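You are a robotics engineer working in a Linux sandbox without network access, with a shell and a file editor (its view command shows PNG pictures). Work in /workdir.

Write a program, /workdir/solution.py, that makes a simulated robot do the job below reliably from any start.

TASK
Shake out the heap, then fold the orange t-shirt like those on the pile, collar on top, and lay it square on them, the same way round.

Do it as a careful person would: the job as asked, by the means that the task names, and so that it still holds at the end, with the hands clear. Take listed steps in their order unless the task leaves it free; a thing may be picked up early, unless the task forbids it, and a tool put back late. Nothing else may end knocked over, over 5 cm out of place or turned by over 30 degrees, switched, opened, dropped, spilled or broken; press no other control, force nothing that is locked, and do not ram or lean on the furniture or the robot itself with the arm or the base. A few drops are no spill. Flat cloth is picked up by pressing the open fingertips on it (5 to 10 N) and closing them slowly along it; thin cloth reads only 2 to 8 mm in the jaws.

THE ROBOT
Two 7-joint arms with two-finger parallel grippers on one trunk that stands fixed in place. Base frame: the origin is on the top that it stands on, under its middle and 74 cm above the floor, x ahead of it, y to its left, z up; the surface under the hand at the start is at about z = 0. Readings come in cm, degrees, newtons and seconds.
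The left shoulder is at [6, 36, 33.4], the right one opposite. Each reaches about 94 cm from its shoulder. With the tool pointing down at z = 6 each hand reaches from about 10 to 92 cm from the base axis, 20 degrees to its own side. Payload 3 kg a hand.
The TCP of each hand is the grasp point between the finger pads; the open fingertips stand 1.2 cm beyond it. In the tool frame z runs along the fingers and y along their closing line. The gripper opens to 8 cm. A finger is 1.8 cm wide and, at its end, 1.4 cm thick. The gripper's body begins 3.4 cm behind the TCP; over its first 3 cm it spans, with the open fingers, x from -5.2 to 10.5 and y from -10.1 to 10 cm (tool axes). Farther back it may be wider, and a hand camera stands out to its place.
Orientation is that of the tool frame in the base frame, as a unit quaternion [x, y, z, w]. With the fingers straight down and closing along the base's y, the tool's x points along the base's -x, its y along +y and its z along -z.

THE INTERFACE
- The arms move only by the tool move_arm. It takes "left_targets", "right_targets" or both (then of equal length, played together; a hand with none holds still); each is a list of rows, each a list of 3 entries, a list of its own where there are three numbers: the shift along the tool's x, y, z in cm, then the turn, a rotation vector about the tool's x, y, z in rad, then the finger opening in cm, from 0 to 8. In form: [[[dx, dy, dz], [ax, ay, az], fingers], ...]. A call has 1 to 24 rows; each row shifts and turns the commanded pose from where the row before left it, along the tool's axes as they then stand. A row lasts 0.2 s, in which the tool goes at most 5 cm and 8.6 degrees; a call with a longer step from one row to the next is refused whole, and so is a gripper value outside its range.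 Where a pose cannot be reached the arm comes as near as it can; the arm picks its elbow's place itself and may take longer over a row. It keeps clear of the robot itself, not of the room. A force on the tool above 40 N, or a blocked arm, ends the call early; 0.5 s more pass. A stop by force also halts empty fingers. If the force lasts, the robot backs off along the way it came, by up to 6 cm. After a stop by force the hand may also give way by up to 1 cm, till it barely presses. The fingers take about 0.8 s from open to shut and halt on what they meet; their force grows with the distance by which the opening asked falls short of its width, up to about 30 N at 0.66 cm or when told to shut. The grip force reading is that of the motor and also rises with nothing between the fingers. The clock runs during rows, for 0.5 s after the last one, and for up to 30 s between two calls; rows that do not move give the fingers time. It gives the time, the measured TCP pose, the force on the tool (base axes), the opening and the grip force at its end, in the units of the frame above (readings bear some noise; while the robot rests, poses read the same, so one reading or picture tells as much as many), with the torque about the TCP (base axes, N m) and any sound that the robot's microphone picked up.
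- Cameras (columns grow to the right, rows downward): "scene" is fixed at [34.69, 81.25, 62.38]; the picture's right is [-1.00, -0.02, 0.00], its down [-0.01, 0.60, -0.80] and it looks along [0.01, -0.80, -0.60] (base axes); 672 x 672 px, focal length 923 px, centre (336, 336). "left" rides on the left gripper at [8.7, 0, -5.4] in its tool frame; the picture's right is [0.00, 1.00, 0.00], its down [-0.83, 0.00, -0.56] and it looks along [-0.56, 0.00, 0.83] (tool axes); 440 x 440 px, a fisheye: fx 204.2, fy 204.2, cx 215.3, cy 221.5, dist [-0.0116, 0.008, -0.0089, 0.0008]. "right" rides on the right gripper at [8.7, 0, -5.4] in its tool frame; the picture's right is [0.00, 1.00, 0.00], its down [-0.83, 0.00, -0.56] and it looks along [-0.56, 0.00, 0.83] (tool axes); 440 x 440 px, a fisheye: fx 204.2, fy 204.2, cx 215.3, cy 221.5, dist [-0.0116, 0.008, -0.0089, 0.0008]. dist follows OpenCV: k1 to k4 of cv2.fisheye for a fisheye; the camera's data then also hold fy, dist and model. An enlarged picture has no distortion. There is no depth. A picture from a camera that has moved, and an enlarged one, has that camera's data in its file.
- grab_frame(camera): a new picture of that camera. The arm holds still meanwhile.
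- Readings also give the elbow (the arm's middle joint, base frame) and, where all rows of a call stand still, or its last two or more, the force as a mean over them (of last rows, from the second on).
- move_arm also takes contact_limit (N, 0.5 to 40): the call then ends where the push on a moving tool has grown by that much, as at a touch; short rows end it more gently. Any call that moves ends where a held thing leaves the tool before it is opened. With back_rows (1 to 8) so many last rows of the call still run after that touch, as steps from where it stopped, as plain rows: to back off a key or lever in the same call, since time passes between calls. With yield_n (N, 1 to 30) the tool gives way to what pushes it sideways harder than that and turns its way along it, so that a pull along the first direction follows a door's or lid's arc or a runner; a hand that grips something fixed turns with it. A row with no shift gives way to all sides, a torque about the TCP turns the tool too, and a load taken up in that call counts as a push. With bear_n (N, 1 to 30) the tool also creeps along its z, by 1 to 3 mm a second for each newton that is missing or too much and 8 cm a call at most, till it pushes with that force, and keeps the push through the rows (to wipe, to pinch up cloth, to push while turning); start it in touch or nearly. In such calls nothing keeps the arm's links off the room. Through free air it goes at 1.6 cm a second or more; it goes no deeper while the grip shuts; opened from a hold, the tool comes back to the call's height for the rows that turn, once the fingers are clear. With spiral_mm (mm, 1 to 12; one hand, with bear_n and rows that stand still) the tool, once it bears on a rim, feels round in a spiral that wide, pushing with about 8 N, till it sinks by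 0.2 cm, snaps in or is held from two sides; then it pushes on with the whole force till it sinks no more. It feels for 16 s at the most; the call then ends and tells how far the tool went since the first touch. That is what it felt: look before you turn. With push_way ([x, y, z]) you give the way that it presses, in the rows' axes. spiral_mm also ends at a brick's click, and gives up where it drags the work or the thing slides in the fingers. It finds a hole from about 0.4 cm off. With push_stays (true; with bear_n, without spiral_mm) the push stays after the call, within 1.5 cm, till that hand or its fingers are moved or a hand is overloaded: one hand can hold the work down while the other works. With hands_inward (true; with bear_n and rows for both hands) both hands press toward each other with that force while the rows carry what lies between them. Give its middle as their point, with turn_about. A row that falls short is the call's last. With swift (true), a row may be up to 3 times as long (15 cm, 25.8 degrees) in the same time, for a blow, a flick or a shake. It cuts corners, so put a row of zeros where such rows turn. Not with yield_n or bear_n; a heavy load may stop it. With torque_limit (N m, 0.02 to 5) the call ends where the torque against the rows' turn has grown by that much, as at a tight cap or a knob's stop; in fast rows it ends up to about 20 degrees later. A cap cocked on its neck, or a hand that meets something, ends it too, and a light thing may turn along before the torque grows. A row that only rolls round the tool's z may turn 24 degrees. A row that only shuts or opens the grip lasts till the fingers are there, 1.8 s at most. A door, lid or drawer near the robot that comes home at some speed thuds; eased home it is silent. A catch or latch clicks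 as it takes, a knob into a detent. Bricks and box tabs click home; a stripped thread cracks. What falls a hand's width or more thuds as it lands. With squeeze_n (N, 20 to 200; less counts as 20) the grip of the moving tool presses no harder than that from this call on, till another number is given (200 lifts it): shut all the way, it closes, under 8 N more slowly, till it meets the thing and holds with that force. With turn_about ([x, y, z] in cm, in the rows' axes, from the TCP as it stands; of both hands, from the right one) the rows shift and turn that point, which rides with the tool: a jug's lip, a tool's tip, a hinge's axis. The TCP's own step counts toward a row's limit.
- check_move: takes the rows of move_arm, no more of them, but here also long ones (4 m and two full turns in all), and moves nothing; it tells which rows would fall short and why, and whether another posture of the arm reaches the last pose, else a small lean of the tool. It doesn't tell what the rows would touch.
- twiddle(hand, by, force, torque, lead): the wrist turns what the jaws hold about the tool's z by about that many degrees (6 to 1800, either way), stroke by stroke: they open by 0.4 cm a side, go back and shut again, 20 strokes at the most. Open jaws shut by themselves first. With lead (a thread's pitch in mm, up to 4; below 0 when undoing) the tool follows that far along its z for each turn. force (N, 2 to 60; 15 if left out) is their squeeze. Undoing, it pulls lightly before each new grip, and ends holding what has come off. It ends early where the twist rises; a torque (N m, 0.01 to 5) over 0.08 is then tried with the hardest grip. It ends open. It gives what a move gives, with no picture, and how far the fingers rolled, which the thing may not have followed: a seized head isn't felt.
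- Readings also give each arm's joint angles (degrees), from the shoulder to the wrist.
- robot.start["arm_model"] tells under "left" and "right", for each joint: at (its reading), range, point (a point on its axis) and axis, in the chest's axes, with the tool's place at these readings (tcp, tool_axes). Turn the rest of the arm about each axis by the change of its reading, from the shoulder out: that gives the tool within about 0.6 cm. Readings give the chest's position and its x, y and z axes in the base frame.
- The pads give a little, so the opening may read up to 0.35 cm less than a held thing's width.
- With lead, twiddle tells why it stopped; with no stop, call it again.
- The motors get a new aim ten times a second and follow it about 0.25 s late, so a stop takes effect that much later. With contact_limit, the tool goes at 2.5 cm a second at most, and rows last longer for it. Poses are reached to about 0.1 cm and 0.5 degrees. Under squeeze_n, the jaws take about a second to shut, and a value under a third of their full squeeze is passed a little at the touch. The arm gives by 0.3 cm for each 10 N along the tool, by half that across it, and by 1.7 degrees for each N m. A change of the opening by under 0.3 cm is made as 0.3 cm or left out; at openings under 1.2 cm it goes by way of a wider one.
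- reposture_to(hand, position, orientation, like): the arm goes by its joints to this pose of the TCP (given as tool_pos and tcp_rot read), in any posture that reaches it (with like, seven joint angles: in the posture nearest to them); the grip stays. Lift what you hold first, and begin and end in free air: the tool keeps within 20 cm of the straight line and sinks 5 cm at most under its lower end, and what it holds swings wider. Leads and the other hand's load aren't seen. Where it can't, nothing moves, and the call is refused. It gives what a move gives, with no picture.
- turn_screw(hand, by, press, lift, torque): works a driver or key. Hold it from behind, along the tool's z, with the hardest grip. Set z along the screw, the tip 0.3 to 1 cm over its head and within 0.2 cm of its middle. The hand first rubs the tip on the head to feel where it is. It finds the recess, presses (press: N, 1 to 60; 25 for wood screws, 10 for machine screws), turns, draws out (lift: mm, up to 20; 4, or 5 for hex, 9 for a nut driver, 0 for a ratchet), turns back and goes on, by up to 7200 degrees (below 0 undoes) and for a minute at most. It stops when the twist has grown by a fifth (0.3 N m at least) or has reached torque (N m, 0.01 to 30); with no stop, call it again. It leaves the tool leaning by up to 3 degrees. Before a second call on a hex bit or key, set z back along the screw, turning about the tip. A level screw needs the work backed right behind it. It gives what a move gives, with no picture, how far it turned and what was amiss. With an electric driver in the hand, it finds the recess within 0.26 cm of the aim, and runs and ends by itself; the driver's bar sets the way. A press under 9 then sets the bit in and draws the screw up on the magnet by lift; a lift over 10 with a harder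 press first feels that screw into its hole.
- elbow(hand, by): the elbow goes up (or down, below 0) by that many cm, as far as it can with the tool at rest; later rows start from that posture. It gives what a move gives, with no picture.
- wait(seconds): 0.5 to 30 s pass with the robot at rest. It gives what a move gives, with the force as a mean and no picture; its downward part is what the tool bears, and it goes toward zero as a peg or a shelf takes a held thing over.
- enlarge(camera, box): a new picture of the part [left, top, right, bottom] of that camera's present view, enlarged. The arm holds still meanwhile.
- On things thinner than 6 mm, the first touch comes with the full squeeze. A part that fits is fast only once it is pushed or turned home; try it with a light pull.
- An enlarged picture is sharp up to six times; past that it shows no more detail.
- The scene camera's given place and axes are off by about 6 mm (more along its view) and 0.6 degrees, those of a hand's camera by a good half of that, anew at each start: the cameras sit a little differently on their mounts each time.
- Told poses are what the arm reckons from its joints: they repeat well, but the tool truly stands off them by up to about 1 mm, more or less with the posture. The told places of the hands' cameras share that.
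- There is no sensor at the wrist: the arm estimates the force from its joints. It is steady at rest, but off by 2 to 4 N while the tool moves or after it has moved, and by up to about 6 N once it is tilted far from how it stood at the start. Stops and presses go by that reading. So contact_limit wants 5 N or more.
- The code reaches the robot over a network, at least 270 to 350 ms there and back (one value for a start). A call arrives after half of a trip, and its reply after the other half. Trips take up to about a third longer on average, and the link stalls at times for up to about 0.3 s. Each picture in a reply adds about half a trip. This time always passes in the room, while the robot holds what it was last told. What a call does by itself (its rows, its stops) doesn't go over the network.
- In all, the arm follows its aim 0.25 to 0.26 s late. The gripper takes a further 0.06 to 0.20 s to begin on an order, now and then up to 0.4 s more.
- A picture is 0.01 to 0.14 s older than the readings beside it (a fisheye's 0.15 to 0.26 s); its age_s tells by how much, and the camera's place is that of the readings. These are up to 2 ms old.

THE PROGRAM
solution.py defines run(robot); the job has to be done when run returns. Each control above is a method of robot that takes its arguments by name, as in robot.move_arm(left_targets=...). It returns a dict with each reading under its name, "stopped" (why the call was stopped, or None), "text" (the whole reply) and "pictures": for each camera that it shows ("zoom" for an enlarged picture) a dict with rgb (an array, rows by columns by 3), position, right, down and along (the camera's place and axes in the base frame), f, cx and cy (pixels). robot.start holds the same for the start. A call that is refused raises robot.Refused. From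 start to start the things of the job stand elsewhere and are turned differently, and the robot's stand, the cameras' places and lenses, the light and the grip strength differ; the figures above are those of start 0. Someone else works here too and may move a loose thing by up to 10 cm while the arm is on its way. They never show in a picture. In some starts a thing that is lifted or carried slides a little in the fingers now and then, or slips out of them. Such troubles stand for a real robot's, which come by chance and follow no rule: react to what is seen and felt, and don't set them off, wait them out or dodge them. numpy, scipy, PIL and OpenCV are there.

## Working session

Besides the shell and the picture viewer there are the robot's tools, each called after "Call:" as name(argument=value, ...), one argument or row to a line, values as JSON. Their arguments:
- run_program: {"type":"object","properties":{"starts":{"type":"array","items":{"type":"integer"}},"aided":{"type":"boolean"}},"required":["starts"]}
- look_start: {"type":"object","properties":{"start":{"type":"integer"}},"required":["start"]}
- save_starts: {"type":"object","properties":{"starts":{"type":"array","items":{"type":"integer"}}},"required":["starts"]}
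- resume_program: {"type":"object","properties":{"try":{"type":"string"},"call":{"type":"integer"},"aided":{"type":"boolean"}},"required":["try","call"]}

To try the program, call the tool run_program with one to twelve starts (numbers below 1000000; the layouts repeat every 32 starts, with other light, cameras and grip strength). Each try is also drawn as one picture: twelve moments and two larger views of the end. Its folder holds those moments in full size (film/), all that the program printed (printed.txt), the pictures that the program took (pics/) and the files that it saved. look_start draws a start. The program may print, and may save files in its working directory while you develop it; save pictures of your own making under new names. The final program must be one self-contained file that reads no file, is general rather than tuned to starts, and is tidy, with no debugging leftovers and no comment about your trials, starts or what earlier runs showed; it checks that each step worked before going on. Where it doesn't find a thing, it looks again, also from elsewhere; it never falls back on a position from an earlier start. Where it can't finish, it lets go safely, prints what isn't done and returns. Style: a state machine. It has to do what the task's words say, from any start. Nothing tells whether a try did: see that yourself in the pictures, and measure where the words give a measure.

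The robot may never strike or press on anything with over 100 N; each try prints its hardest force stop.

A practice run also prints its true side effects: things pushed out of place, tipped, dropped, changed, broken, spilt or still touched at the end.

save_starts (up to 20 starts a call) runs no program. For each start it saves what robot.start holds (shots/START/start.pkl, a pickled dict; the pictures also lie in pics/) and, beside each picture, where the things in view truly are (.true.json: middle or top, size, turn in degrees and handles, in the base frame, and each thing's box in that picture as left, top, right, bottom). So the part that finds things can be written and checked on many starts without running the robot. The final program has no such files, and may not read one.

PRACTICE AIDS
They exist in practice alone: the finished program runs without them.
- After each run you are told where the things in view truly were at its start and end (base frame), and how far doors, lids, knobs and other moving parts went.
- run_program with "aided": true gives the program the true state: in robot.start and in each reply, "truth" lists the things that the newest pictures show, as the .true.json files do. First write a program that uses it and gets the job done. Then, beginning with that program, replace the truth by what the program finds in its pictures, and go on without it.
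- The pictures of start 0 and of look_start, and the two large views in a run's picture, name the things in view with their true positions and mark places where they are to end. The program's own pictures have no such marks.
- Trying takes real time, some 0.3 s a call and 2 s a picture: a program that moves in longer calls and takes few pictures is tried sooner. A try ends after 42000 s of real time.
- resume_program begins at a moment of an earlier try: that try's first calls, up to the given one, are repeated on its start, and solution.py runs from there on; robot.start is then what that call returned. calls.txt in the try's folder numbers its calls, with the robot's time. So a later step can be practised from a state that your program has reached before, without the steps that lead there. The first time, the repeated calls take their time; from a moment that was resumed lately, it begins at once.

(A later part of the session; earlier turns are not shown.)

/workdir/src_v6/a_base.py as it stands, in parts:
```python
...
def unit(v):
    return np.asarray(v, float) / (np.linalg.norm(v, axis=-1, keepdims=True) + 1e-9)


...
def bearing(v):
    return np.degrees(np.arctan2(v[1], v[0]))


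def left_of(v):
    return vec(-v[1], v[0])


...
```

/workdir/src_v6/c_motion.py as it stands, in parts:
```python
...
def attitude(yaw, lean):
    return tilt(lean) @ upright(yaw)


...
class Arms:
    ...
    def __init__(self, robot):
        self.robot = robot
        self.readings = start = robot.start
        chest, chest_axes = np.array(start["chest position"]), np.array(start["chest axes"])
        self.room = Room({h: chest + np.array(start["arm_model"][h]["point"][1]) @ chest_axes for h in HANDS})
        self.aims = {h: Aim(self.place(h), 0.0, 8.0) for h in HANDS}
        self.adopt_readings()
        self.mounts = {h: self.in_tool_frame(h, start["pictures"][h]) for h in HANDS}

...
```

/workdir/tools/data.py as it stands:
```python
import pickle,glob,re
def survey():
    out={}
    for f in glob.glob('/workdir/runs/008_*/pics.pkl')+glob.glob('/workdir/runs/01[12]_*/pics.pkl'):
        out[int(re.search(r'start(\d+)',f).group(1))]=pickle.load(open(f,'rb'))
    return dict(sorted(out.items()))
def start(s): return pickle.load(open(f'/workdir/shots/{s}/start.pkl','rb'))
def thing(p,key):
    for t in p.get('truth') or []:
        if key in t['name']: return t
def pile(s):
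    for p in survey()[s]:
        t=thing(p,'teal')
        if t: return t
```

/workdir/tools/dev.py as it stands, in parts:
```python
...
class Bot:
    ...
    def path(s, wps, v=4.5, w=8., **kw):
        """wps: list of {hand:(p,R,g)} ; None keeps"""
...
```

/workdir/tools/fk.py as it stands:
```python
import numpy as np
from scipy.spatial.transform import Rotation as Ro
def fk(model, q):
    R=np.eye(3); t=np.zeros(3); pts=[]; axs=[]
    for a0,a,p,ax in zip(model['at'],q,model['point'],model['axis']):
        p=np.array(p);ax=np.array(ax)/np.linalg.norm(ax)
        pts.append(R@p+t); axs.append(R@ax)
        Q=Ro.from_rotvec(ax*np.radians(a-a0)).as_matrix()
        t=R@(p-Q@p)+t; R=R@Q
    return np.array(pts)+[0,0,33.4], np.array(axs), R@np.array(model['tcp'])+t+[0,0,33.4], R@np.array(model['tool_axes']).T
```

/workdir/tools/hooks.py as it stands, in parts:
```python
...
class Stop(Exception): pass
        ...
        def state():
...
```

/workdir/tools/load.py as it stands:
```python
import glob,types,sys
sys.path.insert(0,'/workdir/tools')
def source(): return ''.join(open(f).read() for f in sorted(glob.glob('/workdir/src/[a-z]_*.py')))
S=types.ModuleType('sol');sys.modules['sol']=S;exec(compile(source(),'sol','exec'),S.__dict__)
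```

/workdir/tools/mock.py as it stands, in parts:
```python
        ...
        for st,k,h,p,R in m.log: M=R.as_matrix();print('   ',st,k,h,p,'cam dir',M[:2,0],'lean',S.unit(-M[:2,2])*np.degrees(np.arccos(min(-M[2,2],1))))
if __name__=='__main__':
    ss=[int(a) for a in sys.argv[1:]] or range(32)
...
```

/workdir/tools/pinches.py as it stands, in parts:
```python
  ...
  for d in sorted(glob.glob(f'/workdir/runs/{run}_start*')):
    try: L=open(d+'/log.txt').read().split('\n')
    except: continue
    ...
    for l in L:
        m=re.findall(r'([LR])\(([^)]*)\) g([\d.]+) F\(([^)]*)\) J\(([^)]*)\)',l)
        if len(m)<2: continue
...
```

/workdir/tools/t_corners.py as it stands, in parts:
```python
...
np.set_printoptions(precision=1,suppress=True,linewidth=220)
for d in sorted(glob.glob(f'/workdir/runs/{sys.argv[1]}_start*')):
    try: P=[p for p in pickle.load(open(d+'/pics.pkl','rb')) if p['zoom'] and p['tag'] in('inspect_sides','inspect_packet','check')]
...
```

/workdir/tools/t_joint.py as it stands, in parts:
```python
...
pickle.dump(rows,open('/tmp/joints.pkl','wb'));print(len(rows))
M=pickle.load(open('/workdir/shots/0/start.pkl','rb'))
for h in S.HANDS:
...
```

View /workdir/viz/a.png

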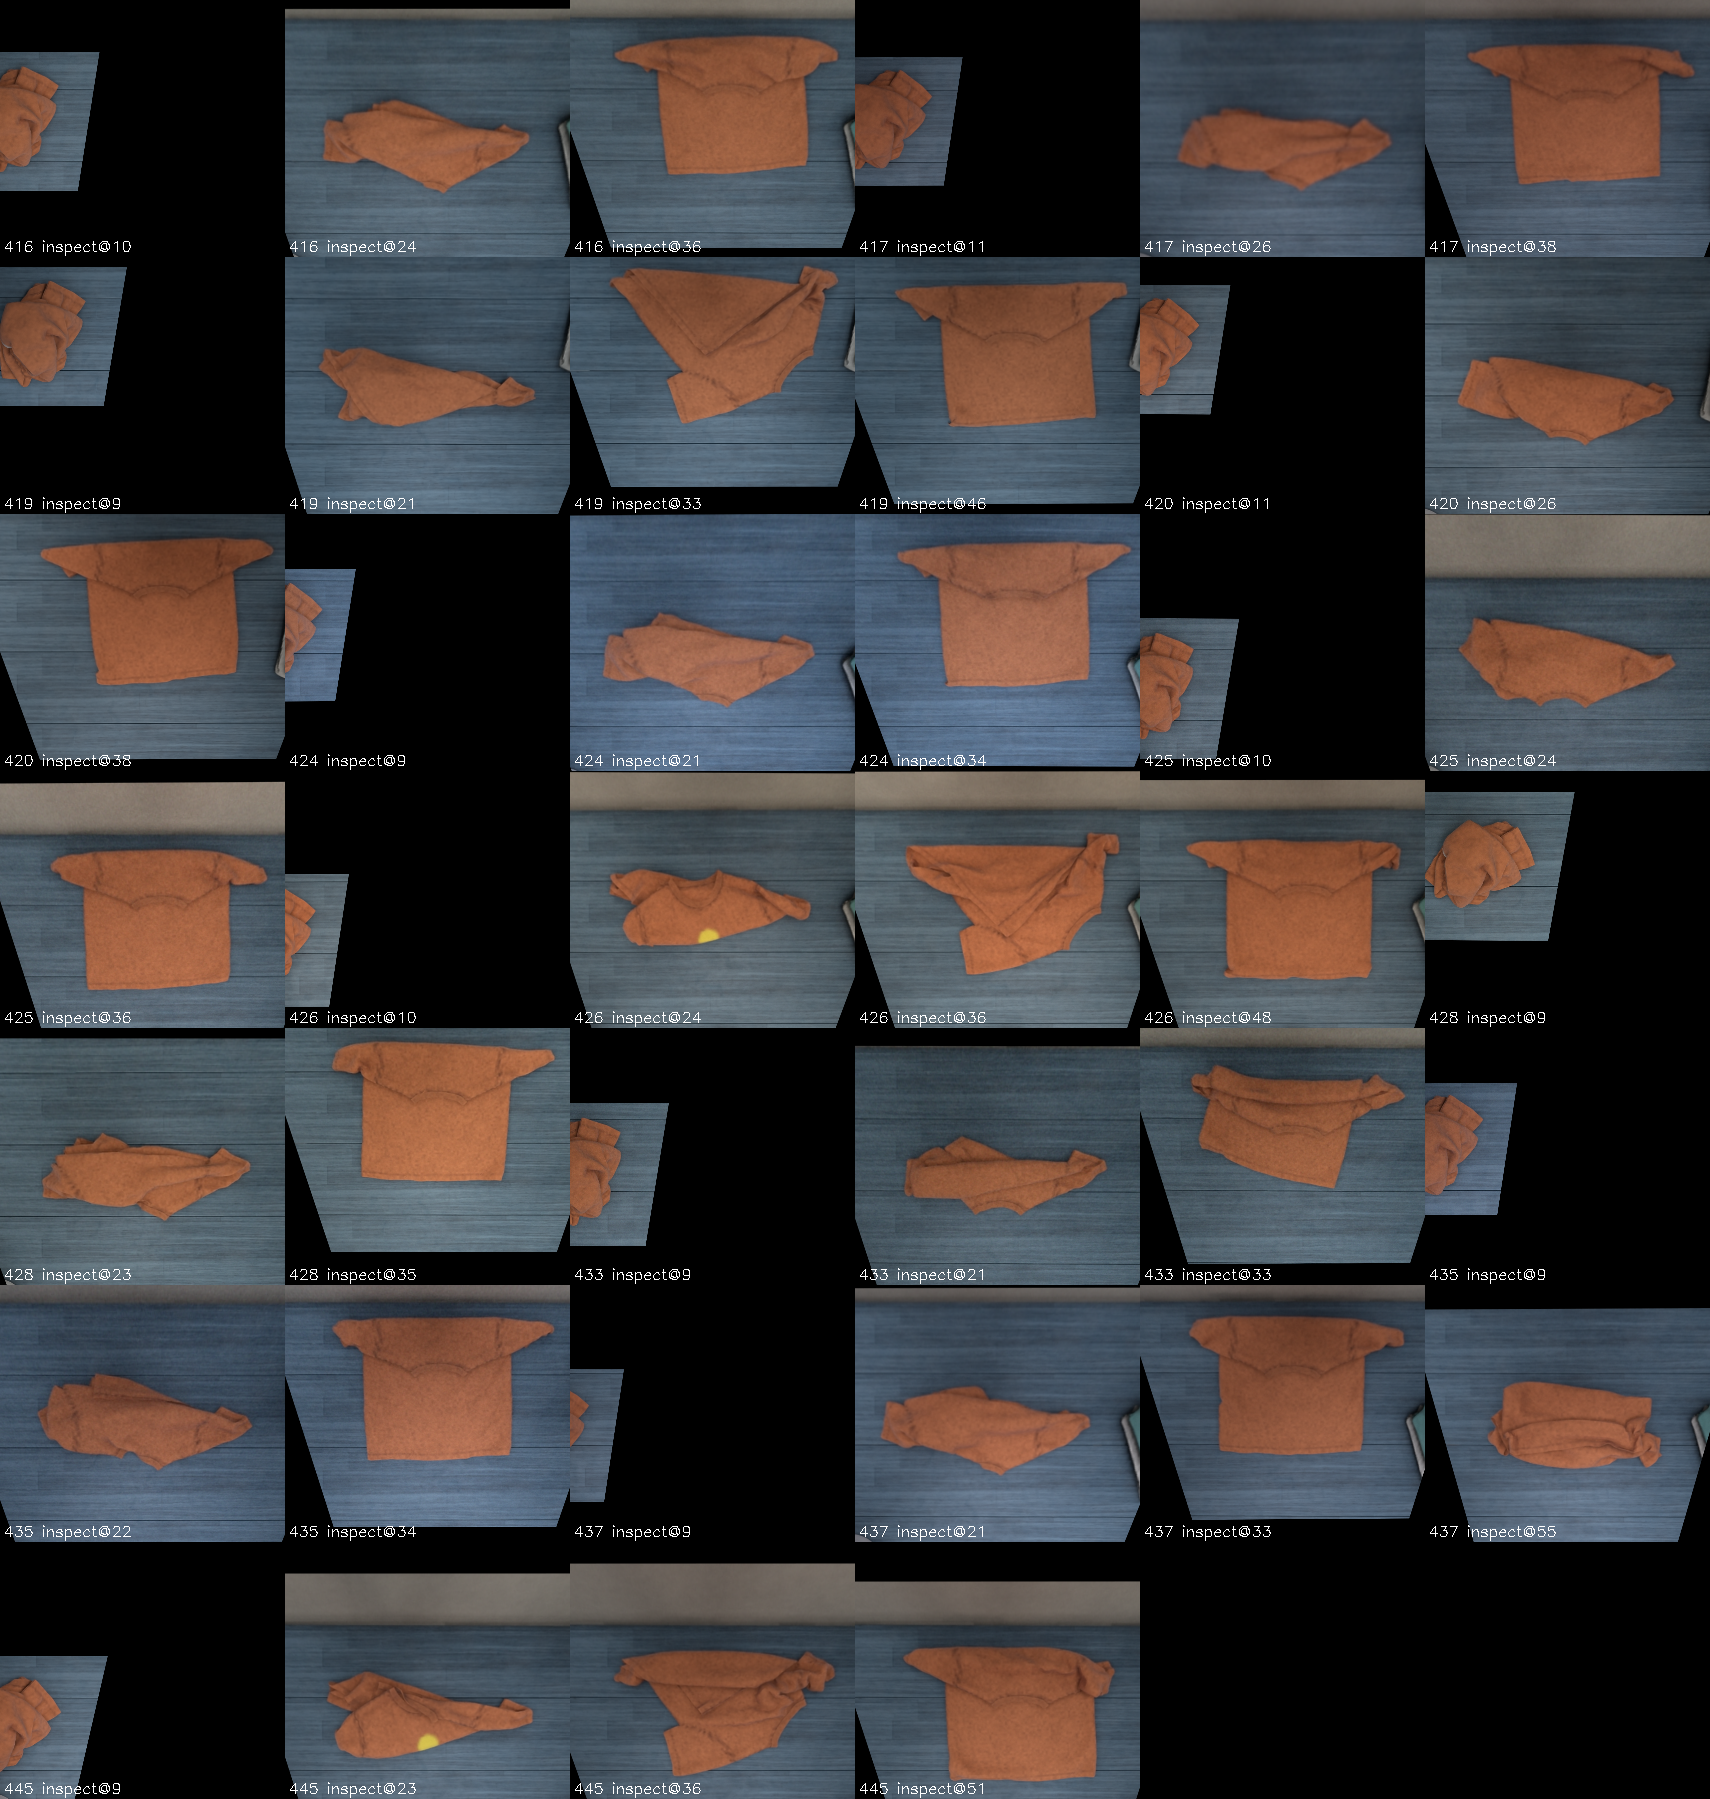

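```bash
cd /workdir; cat > tools/att.py <<'EOF'
# att.py RUN STATE [starts] : pose, yaw and lean per call
import re,glob,pickle,numpy as np,sys
sys.path.insert(0,'/workdir/tools')
from fk import fk
from load import S
M=pickle.load(open('/workdir/shots/0/start.pkl','rb'))['arm_model']
def calls(d):
    for l in open(d+'/log.txt'):
        m=re.findall(r'([LR])\(([^)]*)\) g([\d.]+) F\(([^)]*)\) J\(([^)]*)\)',l)
        if len(m)<2: continue
        o=dict(n=int(l.split()[0]),tag=l.split()[1],name=l.split()[2],t=float(l.split()[3][2:]),rows=int(l.split()[4][2:]),rest=l.split(')')[-1] if 'stopped' not in l and '[(' not in l else l[l.index('J(',l.index('R('))+20:].strip()[:200])
        for h,(_,p,g,F,J) in zip(S.HANDS,m):
            v=lambda s:np.array([float(x) for x in s.split(',')]);J=v(J);R=fk(M[h],list(J)+[0]*(7-len(J)))[3];up=-R[:,2]
            lean=S.unit(up[:2])*np.degrees(np.arccos(min(1,up[2])));yaw=-S.bearing((S.attitude(0,lean).T@R)[:,0])
            o[h]=dict(p=v(p),g=float(g),F=v(F),J=J,lean=lean,yaw=yaw,R=R)
        yield o
def line(o): return '%3d %5.1f n%-2d '%(o['n'],o['t'],o['rows'])+' | '.join('(%4.1f,%5.1f,%4.1f) y%4.0f l(%3.0f,%3.0f) g%.2f F(%4.1f,%4.1f,%4.1f)'%(*o[h]['p'],o[h]['yaw'],*o[h]['lean'],o[h]['g'],*o[h]['F']) for h in S.HANDS)+o['rest'].rstrip()
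if __name__=='__main__':
    st=[int(a) for a in sys.argv[3:]]
    for d in sorted(glob.glob(f'/workdir/runs/{sys.argv[1]}_start*')):
        if st and int(d.split('start')[1]) not in st: continue
        print('#',d[-8:])
        for o in calls(d):
            if o['tag']==sys.argv[2]: print(line(o))
EOF
cat > /tmp/t2.py <<'EOF'
import sys;sys.path.insert(0,'/workdir/tools')
from att import *
import data
np.set_printoptions(precision=1,suppress=True,linewidth=220)
for d in sorted(glob.glob(f'/workdir/runs/{sys.argv[1]}_start*')):
    C=[o for o in calls(d) if o['tag']=='turn_over']
    k=[i for i in range(1,len(C)) if C[i]['left']['g']<1 and C[i-1]['left']['g']>2]
    P=[p for p in pickle.load(open(d+'/pics.pkl','rb')) if p['zoom']]
    if not k: continue
    k=k[0];r=[i for i in range(k,len(C)) if C[i]['left']['g']>2]
    if not r: continue
    r=r[0]
    a=[p for p in P if p['call']<C[k]['n']][-1];b=[p for p in P if p['call']>C[r]['n']][0]
    A,B=data.thing(a,'orange'),data.thing(b,'orange')
    print('#',d[-8:],'before',*np.array(A['own_corners'][:2]),'after',*np.array(B['own_corners'][:2]),'neck',B['neck'],'open',B['lies_open'])
    for i in (k,r-2,r-1): print(line(C[i]))
EOF
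python3 /tmp/t2.py 027
```

```text
# start416 before [30.5 12.9  0.2] [ 33.  -16.3   0.2] after [55.4 14.1  1.4] [ 56.  -10.4   1. ] neck [16.2, 2.0, 0.7] open 0.86
 41 105.4 n8  (32.1, 10.4, 1.8) y-176 l( 15,  1) g0.19 F( 0.8, 2.2, 1.0) | (34.2,-14.9, 1.7) y-177 l( 14, -1) g0.43 F( 0.4, 0.6, 1.5)
 44 115.8 n11 ( 7.2, 16.0,41.5) y -90 l( -0, -9) g0.19 F( 3.1,-1.5,-0.3) | ( 7.2,-11.4,41.5) y  90 l(  1,  0) g0.42 F(-1.3, 1.2, 1.2)
 45 118.7 n9  (53.7, 15.2, 2.6) y   0 l(  4, -4) g0.19 F( 1.5,-2.8, 1.0) | (53.7,-10.8, 2.7) y   0 l(  5,  0) g0.42 F( 0.2, 1.5, 0.7)
# start417 before [28.5 14.   0.4] [ 30.1 -16.7   0.9] after [55.2 12.3  2. ] [ 54.3 -13.2   1.9] neck [13.3, 2.9, 0.2] open 0.91
 43  98.1 n8  (30.7, 11.3, 1.7) y-178 l( 14,  1) g0.39 F( 1.7, 3.9, 0.4) | (31.5,-14.2, 1.7) y-177 l( 16,  1) g0.34 F(-2.9,-2.3, 2.2)
 46 108.4 n12 ( 7.1, 13.8,41.5) y -90 l( -0, -4) g0.39 F( 0.1, 0.4,-0.1) | ( 7.1,-13.8,41.4) y  90 l( -1,  5) g0.34 F(-1.0, 1.7, 0.6)
 47 111.0 n9  (51.7, 13.5, 2.6) y  -0 l(  6, -5) g0.39 F( 1.3,-0.4, 3.1) | (51.8,-13.3, 2.6) y  -1 l(  5,  5) g0.39 F(-0.5, 2.5, 2.3)
# start419 before [31.8 14.   0.6] [ 33.  -18.    0.3] after [62.  14.9  3.4] [67.2 -4.4  1. ] neck [25.3, 1.8, 0.4] open 0.86
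 51 134.5 n8  (33.0, 10.7, 1.7) y-175 l( 15,  0) g0.36 F( 0.6, 1.3,-0.7) | (35.0,-15.6, 1.6) y-175 l( 15, -0) g0.24 F( 0.5, 0.6, 1.9)
 54 144.7 n10 (13.6, 15.9,41.5) y -90 l(  0, -6) g0.40 F( 0.0,-3.5, 0.5) | (13.6,-12.7,41.6) y  90 l( -0, -1) g0.24 F( 0.4, 4.8,-0.6)
 55 147.9 n9  (60.1, 15.1, 2.7) y   0 l(  0, -5) g0.32 F( 0.5,-4.3, 2.4) | (60.0,-11.5, 2.5) y   1 l( -0, -0) g0.24 F(-1.3, 6.1, 1.7)
# start424 before [31.6 14.6  0.8] [ 32.8 -15.8   0.2] after [59.7 16.6  1.1] [60.6 -8.8  1.2] neck [19.2, 0.6, 0.7] open 0.89
 39  98.0 n8  (31.8, 11.5, 1.7) y-177 l( 15,  1) g0.25 F(-1.5, 1.2, 2.4) | (33.9,-14.0, 1.7) y-177 l( 15,  0) g0.34 F( 1.1,-1.3, 1.3)
 42 107.9 n10 (11.9, 17.6,41.4) y -90 l(  5,-10) g0.25 F( 0.9,-2.7,-1.0) | (11.9,-10.3,41.3) y  90 l(  0, -0) g0.34 F( 0.4, 3.9, 0.7)
 43 110.7 n9  (58.2, 17.1, 2.5) y  -0 l(  5, -0) g0.28 F( 1.0,-3.3, 0.4) | (58.4, -9.7, 2.8) y  -0 l(  0, -0) g0.34 F(-1.0, 2.6, 0.5)
# start425 before [20.3 15.1  0.6] [ 23.  -15.1   0.2] after [53.3  7.   2.8] [ 48.8 -12.6   1.4] neck [13.9, -3.2, 0.4] open 0.83
 41  96.6 n8  (22.5, 12.5, 1.8) y-177 l( 20, -0) g0.32 F( 0.3,-0.4, 0.4) | (24.0,-13.1, 1.8) y-177 l( 19, -1) g0.32 F(-2.6, 0.4,-0.5)
 44 106.8 n12 ( 7.1, 13.8,41.4) y -90 l(  0, -5) g0.28 F( 1.6,-3.1,-1.4) | ( 7.0,-13.9,41.5) y  90 l( -0,  4) g0.28 F(-2.3, 2.9,-0.6)
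 45 109.7 n9  (49.0, 12.9, 2.7) y   0 l( -5,-10) g0.32 F(-0.8,-4.0, 1.4) | (48.9,-13.0, 2.6) y   0 l( -5, 10) g0.28 F(-2.3, 3.6, 0.5)
# start426 before [23.1 16.   0.7] [ 23.  -15.6   0.2] after [51.3 12.9  1. ] [ 52.4 -10.6   1.4] neck [11.5, 0.0, 0.5] open 0.89
 53 142.3 n8  (24.9, 12.9, 1.7) y 180 l( 20,  0) g0.30 F( 1.8, 0.6, 1.8) | (25.5,-13.5, 1.8) y 180 l( 21,  0) g0.33 F(-0.2,-0.4, 3.9)
 56 152.6 n12 ( 7.0, 16.2,41.6) y -91 l(  0,-10) g0.30 F( 2.8,-2.5,-0.8) | ( 7.1,-12.2,41.4) y  90 l( -0,  0) g0.33 F(-0.6, 3.8,-1.0)
 57 155.5 n9  (49.2, 15.6, 2.7) y   0 l(  4, -5) g0.26 F( 0.0,-1.8,-0.6) | (49.0,-11.8, 2.7) y   0 l(  5,  6) g0.36 F(-1.2, 1.7, 0.2)
# start428 before [35.8 17.8  0.9] [ 35.4 -12.3   0.2] after [63.1 13.   1.5] [ 62.1 -12.2   1.3] neck [20.7, 1.7, 0.2] open 0.97
 40  99.6 n8  (37.1, 14.8, 1.7) y 180 l( 15,  0) g0.33 F(-0.9,-1.4, 0.2) | (37.1,-10.8, 1.7) y 179 l( 14, -0) g0.45 F( 2.1,-0.5,-0.2)
 43 109.7 n10 (13.6, 13.8,41.4) y -91 l(  0,  1) g0.33 F(-0.4,-1.1, 1.4) | (13.6,-13.8,41.4) y  90 l(  0,  1) g0.42 F( 1.8, 0.3, 1.2)
 44 112.4 n9  (59.9, 13.3, 2.6) y   1 l(  0,  0) g0.33 F(-0.9,-1.5, 0.8) | (60.0,-13.1, 2.6) y   0 l(  0,  0) g0.45 F( 0.1, 1.0,-0.8)
# start433 before [43.1 20.9  0.3] [33.8 -8.2  0.2] after [55.  12.7  1.2] [ 53.4 -12.9   1.5] neck [12.7, 2.4, 0.2] open 0.95
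 38  94.2 n8  (43.1, 18.6, 1.6) y 161 l( 10, -5) g0.36 F( 0.8, 0.8, 3.0) | (34.9, -5.7, 1.7) y 162 l( 15, -5) g0.31 F(-0.7,-0.9, 2.1)
 41 104.5 n12 ( 7.0, 13.9,41.5) y -90 l( -0, -6) g0.36 F( 0.3,-0.8,-0.4) | ( 7.0,-13.8,41.6) y  89 l(  1,  5) g0.30 F(-0.5, 2.2,-0.5)
 42 107.2 n9  (52.6, 13.6, 2.7) y   0 l(  5, -5) g0.37 F( 2.1,-1.8, 1.5) | (52.5,-13.4, 2.7) y   0 l(  6,  5) g0.31 F(-0.1,-0.2, 0.9)
# start435 before [30.6 16.   0.2] [ 32.  -14.2   0.2] after [55.5  8.9  3. ] [ 53.9 -13.3   3.3] neck [17.5, -2.2, 0.8] open 0.8
 39 102.6 n8  (32.1, 13.5, 1.7) y-178 l( 14,  0) g0.41 F(-0.4,-2.2, 0.1) | (32.9,-12.2, 1.7) y-178 l( 15,  0) g0.32 F( 2.6,-1.5, 1.2)
 42 112.9 n12 ( 7.0, 13.9,41.4) y -90 l( -0, -4) g0.29 F( 3.8,-4.5, 1.0) | ( 7.0,-14.0,41.5) y  89 l(  1,  5) g0.32 F(-0.5, 2.8,-0.8)
 43 115.7 n9  (53.4, 13.1, 2.6) y  -0 l(  5, -5) g0.29 F( 0.6,-7.4, 3.8) | (53.4,-13.0, 2.6) y   2 l(  5,  5) g0.32 F(-1.1, 3.9, 1.1)
# start437 before [31.9 17.4  0.2] [ 32.5 -12.9   0.2] after [35.4 19.1  1.7] [ 39.1 -11.1   2.3] neck [29.9, 7.0, 1.0] open 0.54
 38  91.8 n8  (33.6, 14.2, 1.7) y-179 l( 15, -0) g0.38 F( 1.9,-1.6, 0.4) | (33.7,-11.4, 1.7) y 180 l( 16,  0) g0.43 F( 0.6,-1.4, 1.1)
 40  98.9 n8  (29.0, 18.3,52.6) y -90 l(  0,  1) g0.38 F(-0.7,-4.7,-1.1) | (29.1, -9.5,52.5) y  89 l(  0, -0) g0.42 F(-0.7, 5.1,-0.8)
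 41 101.4 n12 ( 9.1, 18.2,42.8) y -90 l( -0,-14) g0.38 F( 1.4,-3.4,-1.7) | (10.1, -9.4,43.5) y  91 l(  0, -5) g0.42 F(-0.1, 3.7, 0.3),128,-78)  [('right hand out of reach, approached as far as the arm can', 'row 8 (row 8: joint 1, 2 at its end (1 is at the shoulder); short by 1.3 cm and 0.0 degrees)')]
# start445 before [16.5 12.9  0.2] [ 17.1 -18.3   0.4] after [48.2 10.5  2. ] [ 45.6 -10.6   1.3] neck [12.1, 0.6, 0.7] open 0.82
 57 137.0 n8  (18.6, 10.9, 1.8) y-180 l( 20,  0) g0.23 F( 2.0, 0.4,-0.1) | (19.0,-15.4, 2.1) y-180 l( 25,  5) g0.27 F( 1.0, 2.2, 2.8)
 60 147.6 n12 ( 7.1, 14.3,41.5) y -89 l( -0, -6) g0.23 F( 0.6,-3.3, 0.3) | ( 7.0,-14.2,41.5) y  90 l( -0,  5) g0.29 F( 1.1, 4.4, 1.7)
 61 151.1 n9  (44.9, 13.3, 2.6) y  -0 l(-21,-19) g0.23 F( 0.1,-4.8, 0.5) | (45.0,-13.2, 2.6) y   0 l(-19, 15) g0.30 F( 1.0, 3.5, 1.9)
```

```bash
cd /workdir; for r in 026 027; do for d in runs/${r}_start*; do echo $d $(stat -c %y $d/state0.pkl | cut -c12-16) $(stat -c %y $d/log.txt | cut -c12-16) $(stat -c %y $d/film.png | cut -c12-16); done; done; ls runs/027_start419/film
```

```text
runs/026_start384 10:32 11:01 00:00
runs/026_start386 10:32 11:49 00:00
runs/026_start387 10:32 11:36 00:00
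runs/026_start389 10:32 11:44 00:00
runs/026_start391 10:32 11:51 00:00
runs/026_start393 10:32 11:30 00:00
runs/026_start394 10:32 11:46 00:00
runs/026_start395 10:32 11:37 00:00
runs/026_start398 10:32 11:46 00:00
runs/026_start400 10:32 11:42 00:00
runs/026_start406 10:32 11:41 00:00
runs/026_start413 10:32 11:27 00:00
runs/027_start416 13:26 14:42 00:00
runs/027_start417 13:26 14:34 00:00
runs/027_start419 13:26 14:46 00:00
runs/027_start420 13:26 14:03 00:00
runs/027_start424 13:26 14:33 00:00
runs/027_start425 13:26 14:33 00:00
runs/027_start426 13:26 14:48 00:00
runs/027_start428 13:26 14:41 00:00
runs/027_start433 13:26 14:37 00:00
runs/027_start435 13:26 14:39 00:00
runs/027_start437 13:26 14:15 00:00
runs/027_start445 13:26 14:54 00:00
00_0s.png
01_18s.png
02_39s.png
03_51s.png
04_71s.png
05_96s.png
06_114s.png
07_139s.png
08_165s.png
09_189s.png
10_239s.png
11_286s.png
```

```bash
cd /workdir; python3 /tmp/t2.py 026 | grep -v "^ [3-6][0-9] .*, 1\.[5-9]) y" | cut -c1-190
```

```text
# start384 before [38.  26.1  0.2] [30.1 13.5  3.6] after [37.5 25.4  0.6] [62.7 22.3  0.2] neck [59.3, 11.0, 0.6] open 0.4
 23  60.7 n13 (30.2, 10.6, 1.9) y  -7 l( 20,  5) g0.55 F( 3.1, 4.1, 0.4) | (36.1,-16.4, 1.9) y  11 l( 15,  5) g0.31 F( 1.7, 0.6, 0.7)
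 26  69.1 n3  (27.0, 16.4,48.8) y -38 l( -1,  1) g0.31 F( 0.6,-3.9,-0.2) | (27.0,-11.9,48.8) y  52 l( -0,  0) g0.31 F( 2.9, 3.2, 1.1)
 27  72.3 n11 (55.8, 15.7, 2.8) y -41 l(  0, -5) g0.31 F( 0.3,-21.0, 0.7) | (55.7,-10.9, 2.8) y  16 l(  5, -1) g0.27 F( 2.5,20.0, 1.0)
# start386 before [30.9 16.   0.3] [ 31.4 -13.9   0.2] after [57.4 12.1  1.1] [ 57.7 -12.3   2.8] neck [18.2, -1.0, 0.4] open 0.91
 31  91.2 n5  (32.9, 14.9, 2.5) y -12 l( 15,  0) g3.51 F( 0.4, 4.1, 1.9) | (32.9,-13.6, 2.5) y  -3 l( 15,  0) g3.54 F( 1.3, 0.1, 0.1)
# start387 before [32.6 14.3  0.6] [ 34.4 -15.3   0.7] after [61.6 14.1  1.2] [62.7 -9.3  1.2] neck [21.3, 0.2, 0.3] open 0.89
 35  92.0 n3  (29.2, 14.8,48.8) y -46 l( -0, -0) g0.36 F(-0.8,-1.5,-1.6) | (29.2,-11.1,48.8) y  62 l(  1,  1) g0.36 F(-0.5, 1.9, 1.8)
 36  95.1 n11 (59.8, 15.0, 2.6) y -14 l(  0, -0) g0.41 F(-0.1,-2.7,-0.5) | (59.8,-10.9, 2.5) y   3 l(  1,  0) g0.42 F(-2.2, 3.9, 1.8)
# start389 before [47.  21.6  0.9] [42.4 -4.1  0.2] after [57.2 12.2  1.4] [ 58.7 -11.7   0.7] neck [15.8, -2.9, 0.2] open 0.92
 37 101.7 n3  (27.0, 12.7,48.8) y -51 l(  0,  0) g0.30 F(-0.3,-0.7,-1.1) | (27.0,-12.7,48.8) y  56 l(  0,  1) g0.39 F(-0.2, 0.0,-0.2)
 38 105.1 n11 (55.6, 12.7, 2.5) y -16 l(  5,  0) g0.28 F(-0.6, 0.1, 0.0) | (55.5,-12.6, 2.5) y  10 l(  5, -0) g0.39 F(-0.5,-1.6,-1.0)
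# start391 before [28.1 16.1  0.3] [ 29.6 -15.5   0.2] after [58.7 16.9  1.3] [56.9 -6.8  1.7] neck [19.4, 3.4, 0.2] open 0.87
 48 138.9 n3  (26.9, 18.1,48.9) y -46 l( -1,  1) g0.25 F( 0.2,-0.5, 0.1) | (27.0, -9.3,48.8) y  43 l(  0,  1) g0.25 F( 1.1, 0.8, 0.5)
 49 142.0 n11 (55.4, 18.0, 2.5) y  -9 l(  5, -0) g0.28 F(-0.8,-2.3, 0.3) | (55.5, -9.2, 2.7) y  32 l(  4, -1) g0.25 F(-0.5, 1.5, 4.9)
# start393 before [20.  15.8  1.1] [ 20.1 -14.1   0.2] after [52.7  6.6  2.8] [ 48.  -15.1   0.6] neck [16.5, -3.0, 0.2] open 0.77
 44 128.4 n13 (19.8, 14.1, 2.0) y   4 l( 24, -1) g0.22 F( 1.7, 1.4, 1.6) | (19.1,-13.2, 2.0) y  10 l( 25,  0) g0.28 F( 1.9,-1.3, 0.8)
 47 137.2 n3  (27.0, 13.9,48.8) y -59 l(  0,  0) g0.19 F( 0.8,-1.4, 0.3) | (27.0,-13.9,48.8) y  36 l(  0,  1) g0.25 F( 0.4,-0.2, 0.3)
 48 141.0 n11 (49.1, 13.9, 2.7) y -55 l(-10,-14) g0.19 F( 1.7,-3.2, 2.3) | (49.0,-13.8, 2.7) y  77 l(-10, 14) g0.25 F(-1.7, 3.5, 1.9)
# start394 before [25.2 14.5  0.2] [ 27.4 -16.5   0.7] after [52.7 13.1  2. ] [53.  -9.7  2.1] neck [14.0, 4.1, 0.2] open 0.86
 37 100.8 n3  (27.1, 16.2,48.8) y -46 l(  0, -0) g0.32 F(-0.8,-1.7, 1.2) | (26.9,-10.0,48.8) y  46 l( -1, -0) g0.25 F( 0.9,-1.7, 1.6)
 38 104.0 n11 (51.0, 16.1, 2.6) y -27 l(  5, -5) g0.36 F(-2.1,-4.0, 0.9) | (51.1, -9.8, 2.6) y  28 l(  5, -0) g0.25 F(-0.8, 2.8,-0.2)
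# start395 before [20.3 13.1  0.2] [ 20.4 -17.6   0.2] after [48.5 11.7  1.4] [ 47.1 -11.    1.9] neck [12.6, -0.8, 0.4] open 0.81
 57 155.5 n3  (27.0, 13.5,48.8) y -59 l(  0,  0) g0.20 F( 0.9,-1.3, 0.4) | (27.0,-13.4,48.8) y  38 l(  0, -1) g0.31 F(-0.2, 1.1, 0.0)
 58 159.4 n11 (45.6, 13.2, 2.8) y -91 l(-20,-19) g0.24 F( 0.6,-9.6, 2.1) | (45.7,-13.4, 2.8) y 109 l(-21,  9) g0.31 F(-1.0, 7.4,-0.2)
# start398 before [33.9 22.8  0.6] [35.  -8.3  0.5] after [62.1 23.5  2.2] [63.4  0.   0.6] neck [21.5, 15.2, 0.2] open 0.86
 39 116.6 n3  (29.2, 24.5,48.8) y -35 l( -0,  1) g0.30 F( 0.2,-1.8,-0.9) | (29.2, -1.4,48.8) y  66 l( -0, -0) g0.25 F( 1.0,-0.4,-0.8)
 40 119.8 n11 (60.0, 24.6, 2.6) y  -2 l(  5, -0) g0.30 F(-1.9,-3.6, 1.1) | (60.0, -1.8, 2.7) y  10 l(  5, -1) g0.25 F(-0.6, 3.8,-0.7)
# start400 before [31.1 22.5  0.6] [34.  -7.8  0.3] after [61.8 24.3  1.2] [62.6 -0.8  1.5] neck [21.1, 12.4, 0.2] open 0.93
 35 102.4 n3  (29.2, 26.5,48.8) y -25 l( -0, -0) g0.25 F(-0.1,-0.7, 0.6) | (29.2, -0.3,48.8) y  65 l( -0, -1) g0.40 F(-0.7, 1.8,-0.7)
 36 105.6 n11 (60.2, 26.5, 2.8) y  -8 l(  4,  0) g0.28 F( 0.1,-1.0, 0.2) | (60.0, -0.6, 2.7) y  11 l(  5, -0) g0.42 F(-1.6, 1.9, 1.0)
# start406 before [36.8 18.5  0.4] [ 35.5 -13.3   0.2] after [60.7 11.7  1.5] [ 62.3 -12.5   2. ] neck [22.1, -2.0, 0.2] open 0.89
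 36 100.8 n3  (29.2, 13.7,48.8) y -43 l(  0,  0) g0.36 F( 2.1,-1.4, 0.1) | (29.2,-13.7,48.7) y  56 l(  1,  1) g0.30 F( 0.0, 2.5,-0.4)
 37 104.0 n11 (60.0, 13.6, 2.7) y -21 l(  0,  0) g0.46 F( 1.7,-3.6, 0.7) | (60.2,-13.5, 2.7) y   5 l( -1, -0) g0.30 F(-0.6, 3.6,-0.7)
# start413 before [15.1 14.9  0.2] [ 16.3 -16.    0.2] after [45.8 12.6  0.6] [47.8 -1.5  2.1] neck [16.4, 3.3, 0.5] open 0.58
 48 130.8 n3  (27.0, 13.6,48.9) y -41 l( -1,  0) g0.33 F( 0.1,-6.0, 0.2) | (27.0,-13.6,48.8) y  42 l(  1,  1) g0.30 F(-0.3, 3.3,-1.7)
 49 134.6 n11 (45.9, 13.3, 2.5) y-102 l(-21,-20) g0.33 F(-0.3,-11.8, 0.7) | (46.2,-13.2, 2.7) y 104 l(-21, 14) g0.24 F(-0.8, 8.7,-0.8)
```

```bash
cd /workdir; cat > tools/t_edges.py <<'EOF'
# t_edges.py RUN : strip edges relative to the true neck, per inspect_sides picture
import sys,glob,pickle,re;sys.path.insert(0,'/workdir/tools')
from att import *
import data
np.set_printoptions(precision=1,suppress=True,linewidth=220,sign=' ')
for d in sorted(glob.glob(f'/workdir/runs/{sys.argv[1]}_start*')):
    if len(sys.argv)>2 and d.split('start')[1] not in sys.argv[2:]: continue
    P=[p for p in pickle.load(open(d+'/pics.pkl','rb')) if p['zoom'] and p['tag'] in('inspect_sides','inspect_packet','check')]
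    C=list(calls(d));print('#',d[-8:]);last=0
    states={int(re.search(r'state(\d+)',f).group(1)):f for f in glob.glob(d+'/state*.pkl')}
    for p in P:
        O=data.thing(p,'orange');st=pickle.load(open(states[min(k for k in states if k>=p['call'])],'rb')) if any(k>=p['call'] for k in states) else None
        if not O or not st: continue
        sp=st['spread'][2];out=st['shirt'][2]['outline'];n=np.array(O['neck'][:2]);f=sp['down']
        if p['tag']=='check': f=-st['packet'][2]['forward']
        l=S.left_of(f);dn,a=(out-n)@f,(out-n)@l
        E=lambda w:np.array([max(w*a[abs(dn-x)<.7],default=0) for x in (5,10,15,20,28,36)])
        mv=[o for o in C if last<o['n']<p['call'] and o['tag']=='fold_side'];g=''
        for i in range(1,len(mv)):
            for h in S.HANDS:
                if mv[i][h]['g']<1 and mv[i-1][h]['g']>2: g+=' %s %.0f: %.1f>%.1f g%.2f'%(h[0],(mv[i][h]['p'][:2]-n)@f,(mv[i][h]['p'][:2]-n)@l,(mv[min(i+1,len(mv)-1)][h]['p'][:2]-n)@l,mv[i][h]['g'])
        last=p['call']
        print('%3d'%p['call'],p['tag'][-5:],'neck %.1f %.1f'%tuple(n),'dtop %.1f'%((sp['top']-n)@l),'L',E(1),'R',E(-1),g)
EOF
python3 tools/t_edges.py 027 416 417 419 424 426 428 433 435;  python3 tools/t_edges.py 026 387 389 400
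```

```text
# start416
 51 sides neck 16.2 2.0 dtop 0.0 L [ 15.8  18.2  17.1  15.   14.7  14.6] R [ 17.1  23.9  21.4  15.5  15.1  14.4] 
 62 sides neck 16.3 2.3 dtop 0.0 L [ 9.6  8.5  8.3  8.5  8.4  7.7] R [ 17.7  24.2  21.5  15.8  15.5  14.7]  l 37: 11.4>3.3 g0.40 r 13: 14.6>2.2 g0.42
 72 sides neck 16.3 2.3 dtop 0.0 L [ 9.7  8.7  8.7  9.1  9.1  8.5] R [ 8.5  8.4  8.2  7.9  7.7  8. ]  l 14: -19.6>3.5 g0.42 r 39: -11.5>-3.0 g0.27
 82 sides neck 16.6 2.5 dtop 0.0 L [ 9.6  8.5  8.4  8.6  8.8  8.3] R [ 8.6  8.8  8.7  8.4  8.3  7.7] 
 93 sides neck 16.6 2.5 dtop 0.1 L [ 9.6  8.5  8.4  8.7  8.8  8.3] R [ 8.5  8.8  8.6  8.4  8.3  7.6] 
108 acket neck 17.2 3.0 dtop -0.4 L [ 9.5  8.4  8.   7.8  0.   0. ] R [  8.9  10.9  11.1  10.6   0.    0. ] 
119 check neck 45.3 -28.6 dtop -37.8 L [ 11.3  12.5  12.7  12.1   0.    0. ] R [ 6.   6.9  7.2  7.6  0.   0. ] 
# start417
 52 sides neck 13.3 2.9 dtop -0.6 L [ 17.2  19.   17.4  15.5  15.1  14. ] R [ 17.7  24.7  22.   15.7  15.9  15.3] 
 62 sides neck 13.4 3.0 dtop -0.8 L [ 7.9  7.7  7.4  7.2  7.2  6.8] R [ 18.6  24.9  22.   16.1  16.3  15.9]  l 39: 10.3>2.3 g0.42 r 13: 15.1>0.2 g0.42
 72 sides neck 13.5 2.8 dtop -0.6 L [ 8.   8.   7.8  7.5  7.6  7.1] R [ 8.5  8.3  8.3  8.1  8.1  7.9]  l 13: -20.2>2.8 g0.34 r 40: -12.9>-1.9 g0.28
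 90 acket neck 14.4 2.9 dtop -0.7 L [ 7.9  7.6  7.2  0.   0.   0. ] R [ 9.1  9.3  9.2  0.   0.   0. ] 
102 acket neck 13.6 2.9 dtop -0.7 L [ 7.9  7.7  7.7  0.   0.   0. ] R [ 8.8  8.9  8.3  0.   0.   0. ] 
116 check neck 40.2 -32.6 dtop -36.3 L [ 16.5  15.4  13.6  11.6   0.    0. ] R [ 4.   3.7  2.7  2.6  0.   0. ] 
# start419
 61 sides neck 25.3 1.8 dtop 0.1 L [ 16.1  24.1  22.   15.4  15.5  15.1] R [ 16.8  23.9  22.3  15.3  14.7  13.4] 
 71 sides neck 25.4 1.9 dtop 0.2 L [ 7.9  7.8  7.6  7.6  7.8  8. ] R [ 18.6  25.   22.2  16.2  15.9  14.8]  l 38: 10.0>2.1 g0.20 r 14: 19.2>-3.2 g0.36
 82 sides neck 25.6 1.7 dtop -0.0 L [ 7.9  8.   7.8  7.8  8.1  8.1] R [ 7.8  7.8  7.9  7.8  8.   7.8]  l 13: -20.2>4.2 g0.28 r 36: -11.8>-2.7 g0.28
 95 acket neck 25.6 1.7 dtop -0.0 L [ 7.9  8.9  9.   8.1  0.   0. ] R [ 7.8  7.8  7.9  8.   0.   0. ] 
# start424
 49 sides neck 19.2 0.6 dtop 0.5 L [ 18.7  25.4  22.4  16.5  16.1  16. ] R [ 16.9  18.6  17.1  15.1  15.2  15. ] 
 59 sides neck 19.2 0.5 dtop 0.6 L [ 8.7  8.7  8.4  8.6  8.7  8.7] R [ 16.9  18.5  17.1  15.   15.1  14.8]  l 38: 13.1>3.4 g0.39 r 13: 20.7>-2.2 g0.31
 69 sides neck 19.3 0.4 dtop 0.8 L [ 8.9  8.9  8.7  9.   9.3  9.1] R [ 8.7  8.4  8.3  8.1  7.8  7.4]  l 13: -14.8>-0.2 g0.48 r 39: -10.3>-1.9 g0.28
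 83 acket neck 19.5 0.8 dtop 0.4 L [ 8.5  8.7  8.5  8.6  0.   0. ] R [ 8.8  8.6  8.5  8.7  0.   0. ] 
# start426
 62 sides neck 11.5 0.0 dtop 0.1 L [ 15.7  24.3  22.3  15.8  15.3  14.9] R [ 13.6  20.   20.   14.7  14.8  14.5] 
 73 sides neck 11.6 0.1 dtop 0.0 L [ 7.7  7.9  7.6  7.7  7.9  8. ] R [ 14.1  20.6  20.1  14.9  15.   14.7]  l 38: 11.4>4.5 g0.46 r 14: 19.9>-3.1 g0.43
 83 sides neck 11.7 0.0 dtop 0.2 L [ 8.   8.   8.   8.1  8.3  8.6] R [ 9.1  7.7  7.8  8.1  8.2  7.9]  l 14: -17.7>1.9 g0.30 r 39: -11.0>-3.3 g0.43
 95 sides neck 11.7 0.0 dtop 0.1 L [ 7.8  7.9  7.8  7.9  8.1  8.1] R [ 9.3  7.8  8.2  8.5  8.4  7.4] 
112 acket neck 12.1 0.1 dtop -0.0 L [ 7.7  7.8  8.1  7.6  0.   0. ] R [ 9.3  8.   9.3  9.3  0.   0. ] 
123 check neck 43.0 -31.4 dtop -40.4 L [ 11.1  10.1  10.4  10.9   0.    0. ] R [ 6.4  6.6  6.   6.1  0.   0. ] 
# start428
 50 sides neck 20.7 1.7 dtop -0.2 L [ 17.4  23.8  21.4  15.8  15.9  14.8] R [ 17.   24.1  21.9  15.6  15.6  15.5] 
 60 sides neck 20.8 1.8 dtop -0.1 L [ 7.4  7.4  7.2  7.2  7.4  7.4] R [ 17.2  24.3  21.9  15.5  15.5  15.4]  l 39: 11.4>2.8 g0.31 r 13: 19.6>-3.3 g0.33
 71 sides neck 20.8 1.7 dtop -0.1 L [ 7.4  7.5  7.4  7.5  7.5  7.5] R [ 8.1  8.1  8.1  7.9  7.6  7.4]  l 13: -20.1>3.9 g0.21 r 40: -11.6>-2.3 g0.36
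 86 acket neck 21.2 1.9 dtop -0.4 L [ 7.3  7.4  7.3  7.   0.   0. ] R [ 8.5  8.4  8.2  8.1  0.   0. ] 
 99 acket neck 21.0 1.7 dtop -0.2 L [ 7.7  7.9  8.1  5.7  0.   0. ] R [ 8.5  8.   7.4  6.6  0.   0. ] 
110 check neck 53.5 -42.2 dtop -50.1 L [ 9.3  9.1  8.7  0.   0.   0. ] R [ 5.8  5.1  6.5  0.   0.   0. ] 
# start433
 49 sides neck 12.7 2.4 dtop 0.1 L [ 18.1  24.1  21.8  16.3  16.   15.1] R [ 17.5  23.7  20.9  15.3  15.3  14.8] 
 59 sides neck 13.0 2.7 dtop 0.3 L [ 7.7  7.7  7.6  7.6  7.7  7.8] R [ 18.   24.1  21.   15.3  15.2  14.6]  l 38: 11.5>3.9 g0.38 r 12: 20.1>-3.1 g0.32
 69 sides neck 13.0 2.6 dtop 0.0 L [ 7.7  7.7  7.5  7.5  7.4  7.4] R [ 7.7  7.7  7.6  7.7  7.4  7. ]  l 12: -19.8>3.8 g0.34 r 39: -12.3>-2.4 g0.38
 82 acket neck 13.1 2.6 dtop -0.0 L [ 7.8  7.6  7.5  6.9  0.   0. ] R [ 8.   8.   7.8  7.5  0.   0. ] 
 94 acket neck 12.6 2.7 dtop -0.1 L [ 8.1  7.8  8.   0.5  0.   0. ] R [ 8.   7.8  7.4  4.9  0.   0. ] 
106 check neck 44.4 -46.9 dtop -26.9 L [ 10.6   9.7   8.3   0.    0.    0. ] R [ 7.   6.   6.1  0.   0.   0. ] 
# start435
 49 sides neck 17.5 -2.2 dtop 0.8 L [ 18.2  18.4  17.   15.6  15.5  14.1] R [ 14.9  22.   20.8  13.6  13.4  13.4] 
 59 sides neck 17.3 -2.2 dtop 0.9 L [ 10.8  10.6   9.9   9.9   9.3   8.1] R [ 15.5  22.7  20.8  14.1  14.2  14.4]  l 37: 10.5>4.7 g0.35 r 13: 14.7>4.0 g0.35
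 69 sides neck 17.5 -2.2 dtop 0.9 L [ 10.9  10.9   9.9   9.9   9.4   8.3] R [ 6.6  7.   6.9  6.8  6.8  6.7]  l 13: -19.3>4.2 g0.41 r 37: -11.4>-1.4 g0.61
 84 acket neck 17.6 -2.3 dtop 1.0 L [ 10.8  10.9  11.3  10.7   0.    0. ] R [ 6.5  7.   7.   6.9  0.   0. ] 
# start387
 41 sides neck 21.3 0.2 dtop -0.1 L [ 16.   23.7  22.3  15.4  15.3  14.5] R [ 17.2  23.8  21.9  15.7  15.   14.2] 
 49 sides neck 21.5 0.4 dtop -0.2 L [ 8.5  8.5  8.3  8.2  8.1  8.1] R [ 18.1  24.7  21.9  16.2  15.6  14.9]  l 38: 10.3>4.7 g0.45 r 13: 20.1>-3.0 g0.27
 57 sides neck 21.6 0.2 dtop -0.3 L [ 8.8  8.8  8.5  8.6  8.5  8.5] R [ 9.3  9.3  9.2  9.   9.1  8.6]  l 13: -20.3>3.1 g0.27 r 38: -11.6>-4.5 g0.31
 67 acket neck 21.7 0.3 dtop -0.4 L [ 8.6  9.6  9.7  9.3  0.   0. ] R [ 9.2  9.3  9.3  9.1  0.   0. ] 
# start389
 42 sides neck 15.8 -2.9 dtop 0.1 L [ 16.4  23.3  22.2  15.8  15.4  15.1] R [ 14.4  19.4  21.7  16.2  15.   14.7] 
 50 sides neck 15.8 -2.8 dtop -0.0 L [ 8.   8.   8.   8.   8.1  8.3] R [ 14.9  19.8  21.7  16.3  15.4  15.2]  l 40: 11.3>4.8 g0.25 r 13: 20.0>-2.4 g0.25
 58 sides neck 15.9 -2.8 dtop -0.1 L [ 8.   8.2  8.2  8.4  8.6  8.9] R [ 8.2  8.9  9.1  9.4  9.5  9. ]  l 14: -19.4>2.5 g0.25 r 40: -11.0>-4.0 g0.23
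 68 acket neck 16.2 -2.7 dtop -0.2 L [  8.1  10.1   9.8   9.3   0.    0. ] R [ 8.   8.8  9.3  9.7  0.   0. ] 
# start400
 41 sides neck 21.1 12.4 dtop 0.3 L [ 16.3  22.2  20.3  16.   16.4  16.2] R [ 17.2  24.2  21.4  15.2  15.3  15.4] 
 49 sides neck 21.1 12.4 dtop 0.4 L [ 8.6  8.6  9.   9.3  9.6  9.6] R [ 17.4  24.2  21.4  15.3  15.3  15.2]  l 39: 12.0>5.6 g0.30 r 13: 18.2>0.5 g0.40
 58 sides neck 21.2 12.2 dtop 0.5 L [ 8.8  8.8  9.2  9.5  9.5  9.5] R [ 7.4  7.7  7.8  7.8  8.   8.2]  l 39: -12.2>-3.2 g0.25 r 13: -20.0>3.5 g0.33
 68 acket neck 22.0 12.6 dtop 0.1 L [ 8.7  8.7  8.9  0.   0.   0. ] R [ 9.7  9.4  9.4  0.   0.   0. ] 
 78 check neck 56.8 -27.8 dtop -27.3 L [ 11.9  11.2  10.1   4.1   0.    0. ] R [ 9.9  8.8  8.1  4.3  0.   0. ] 
```

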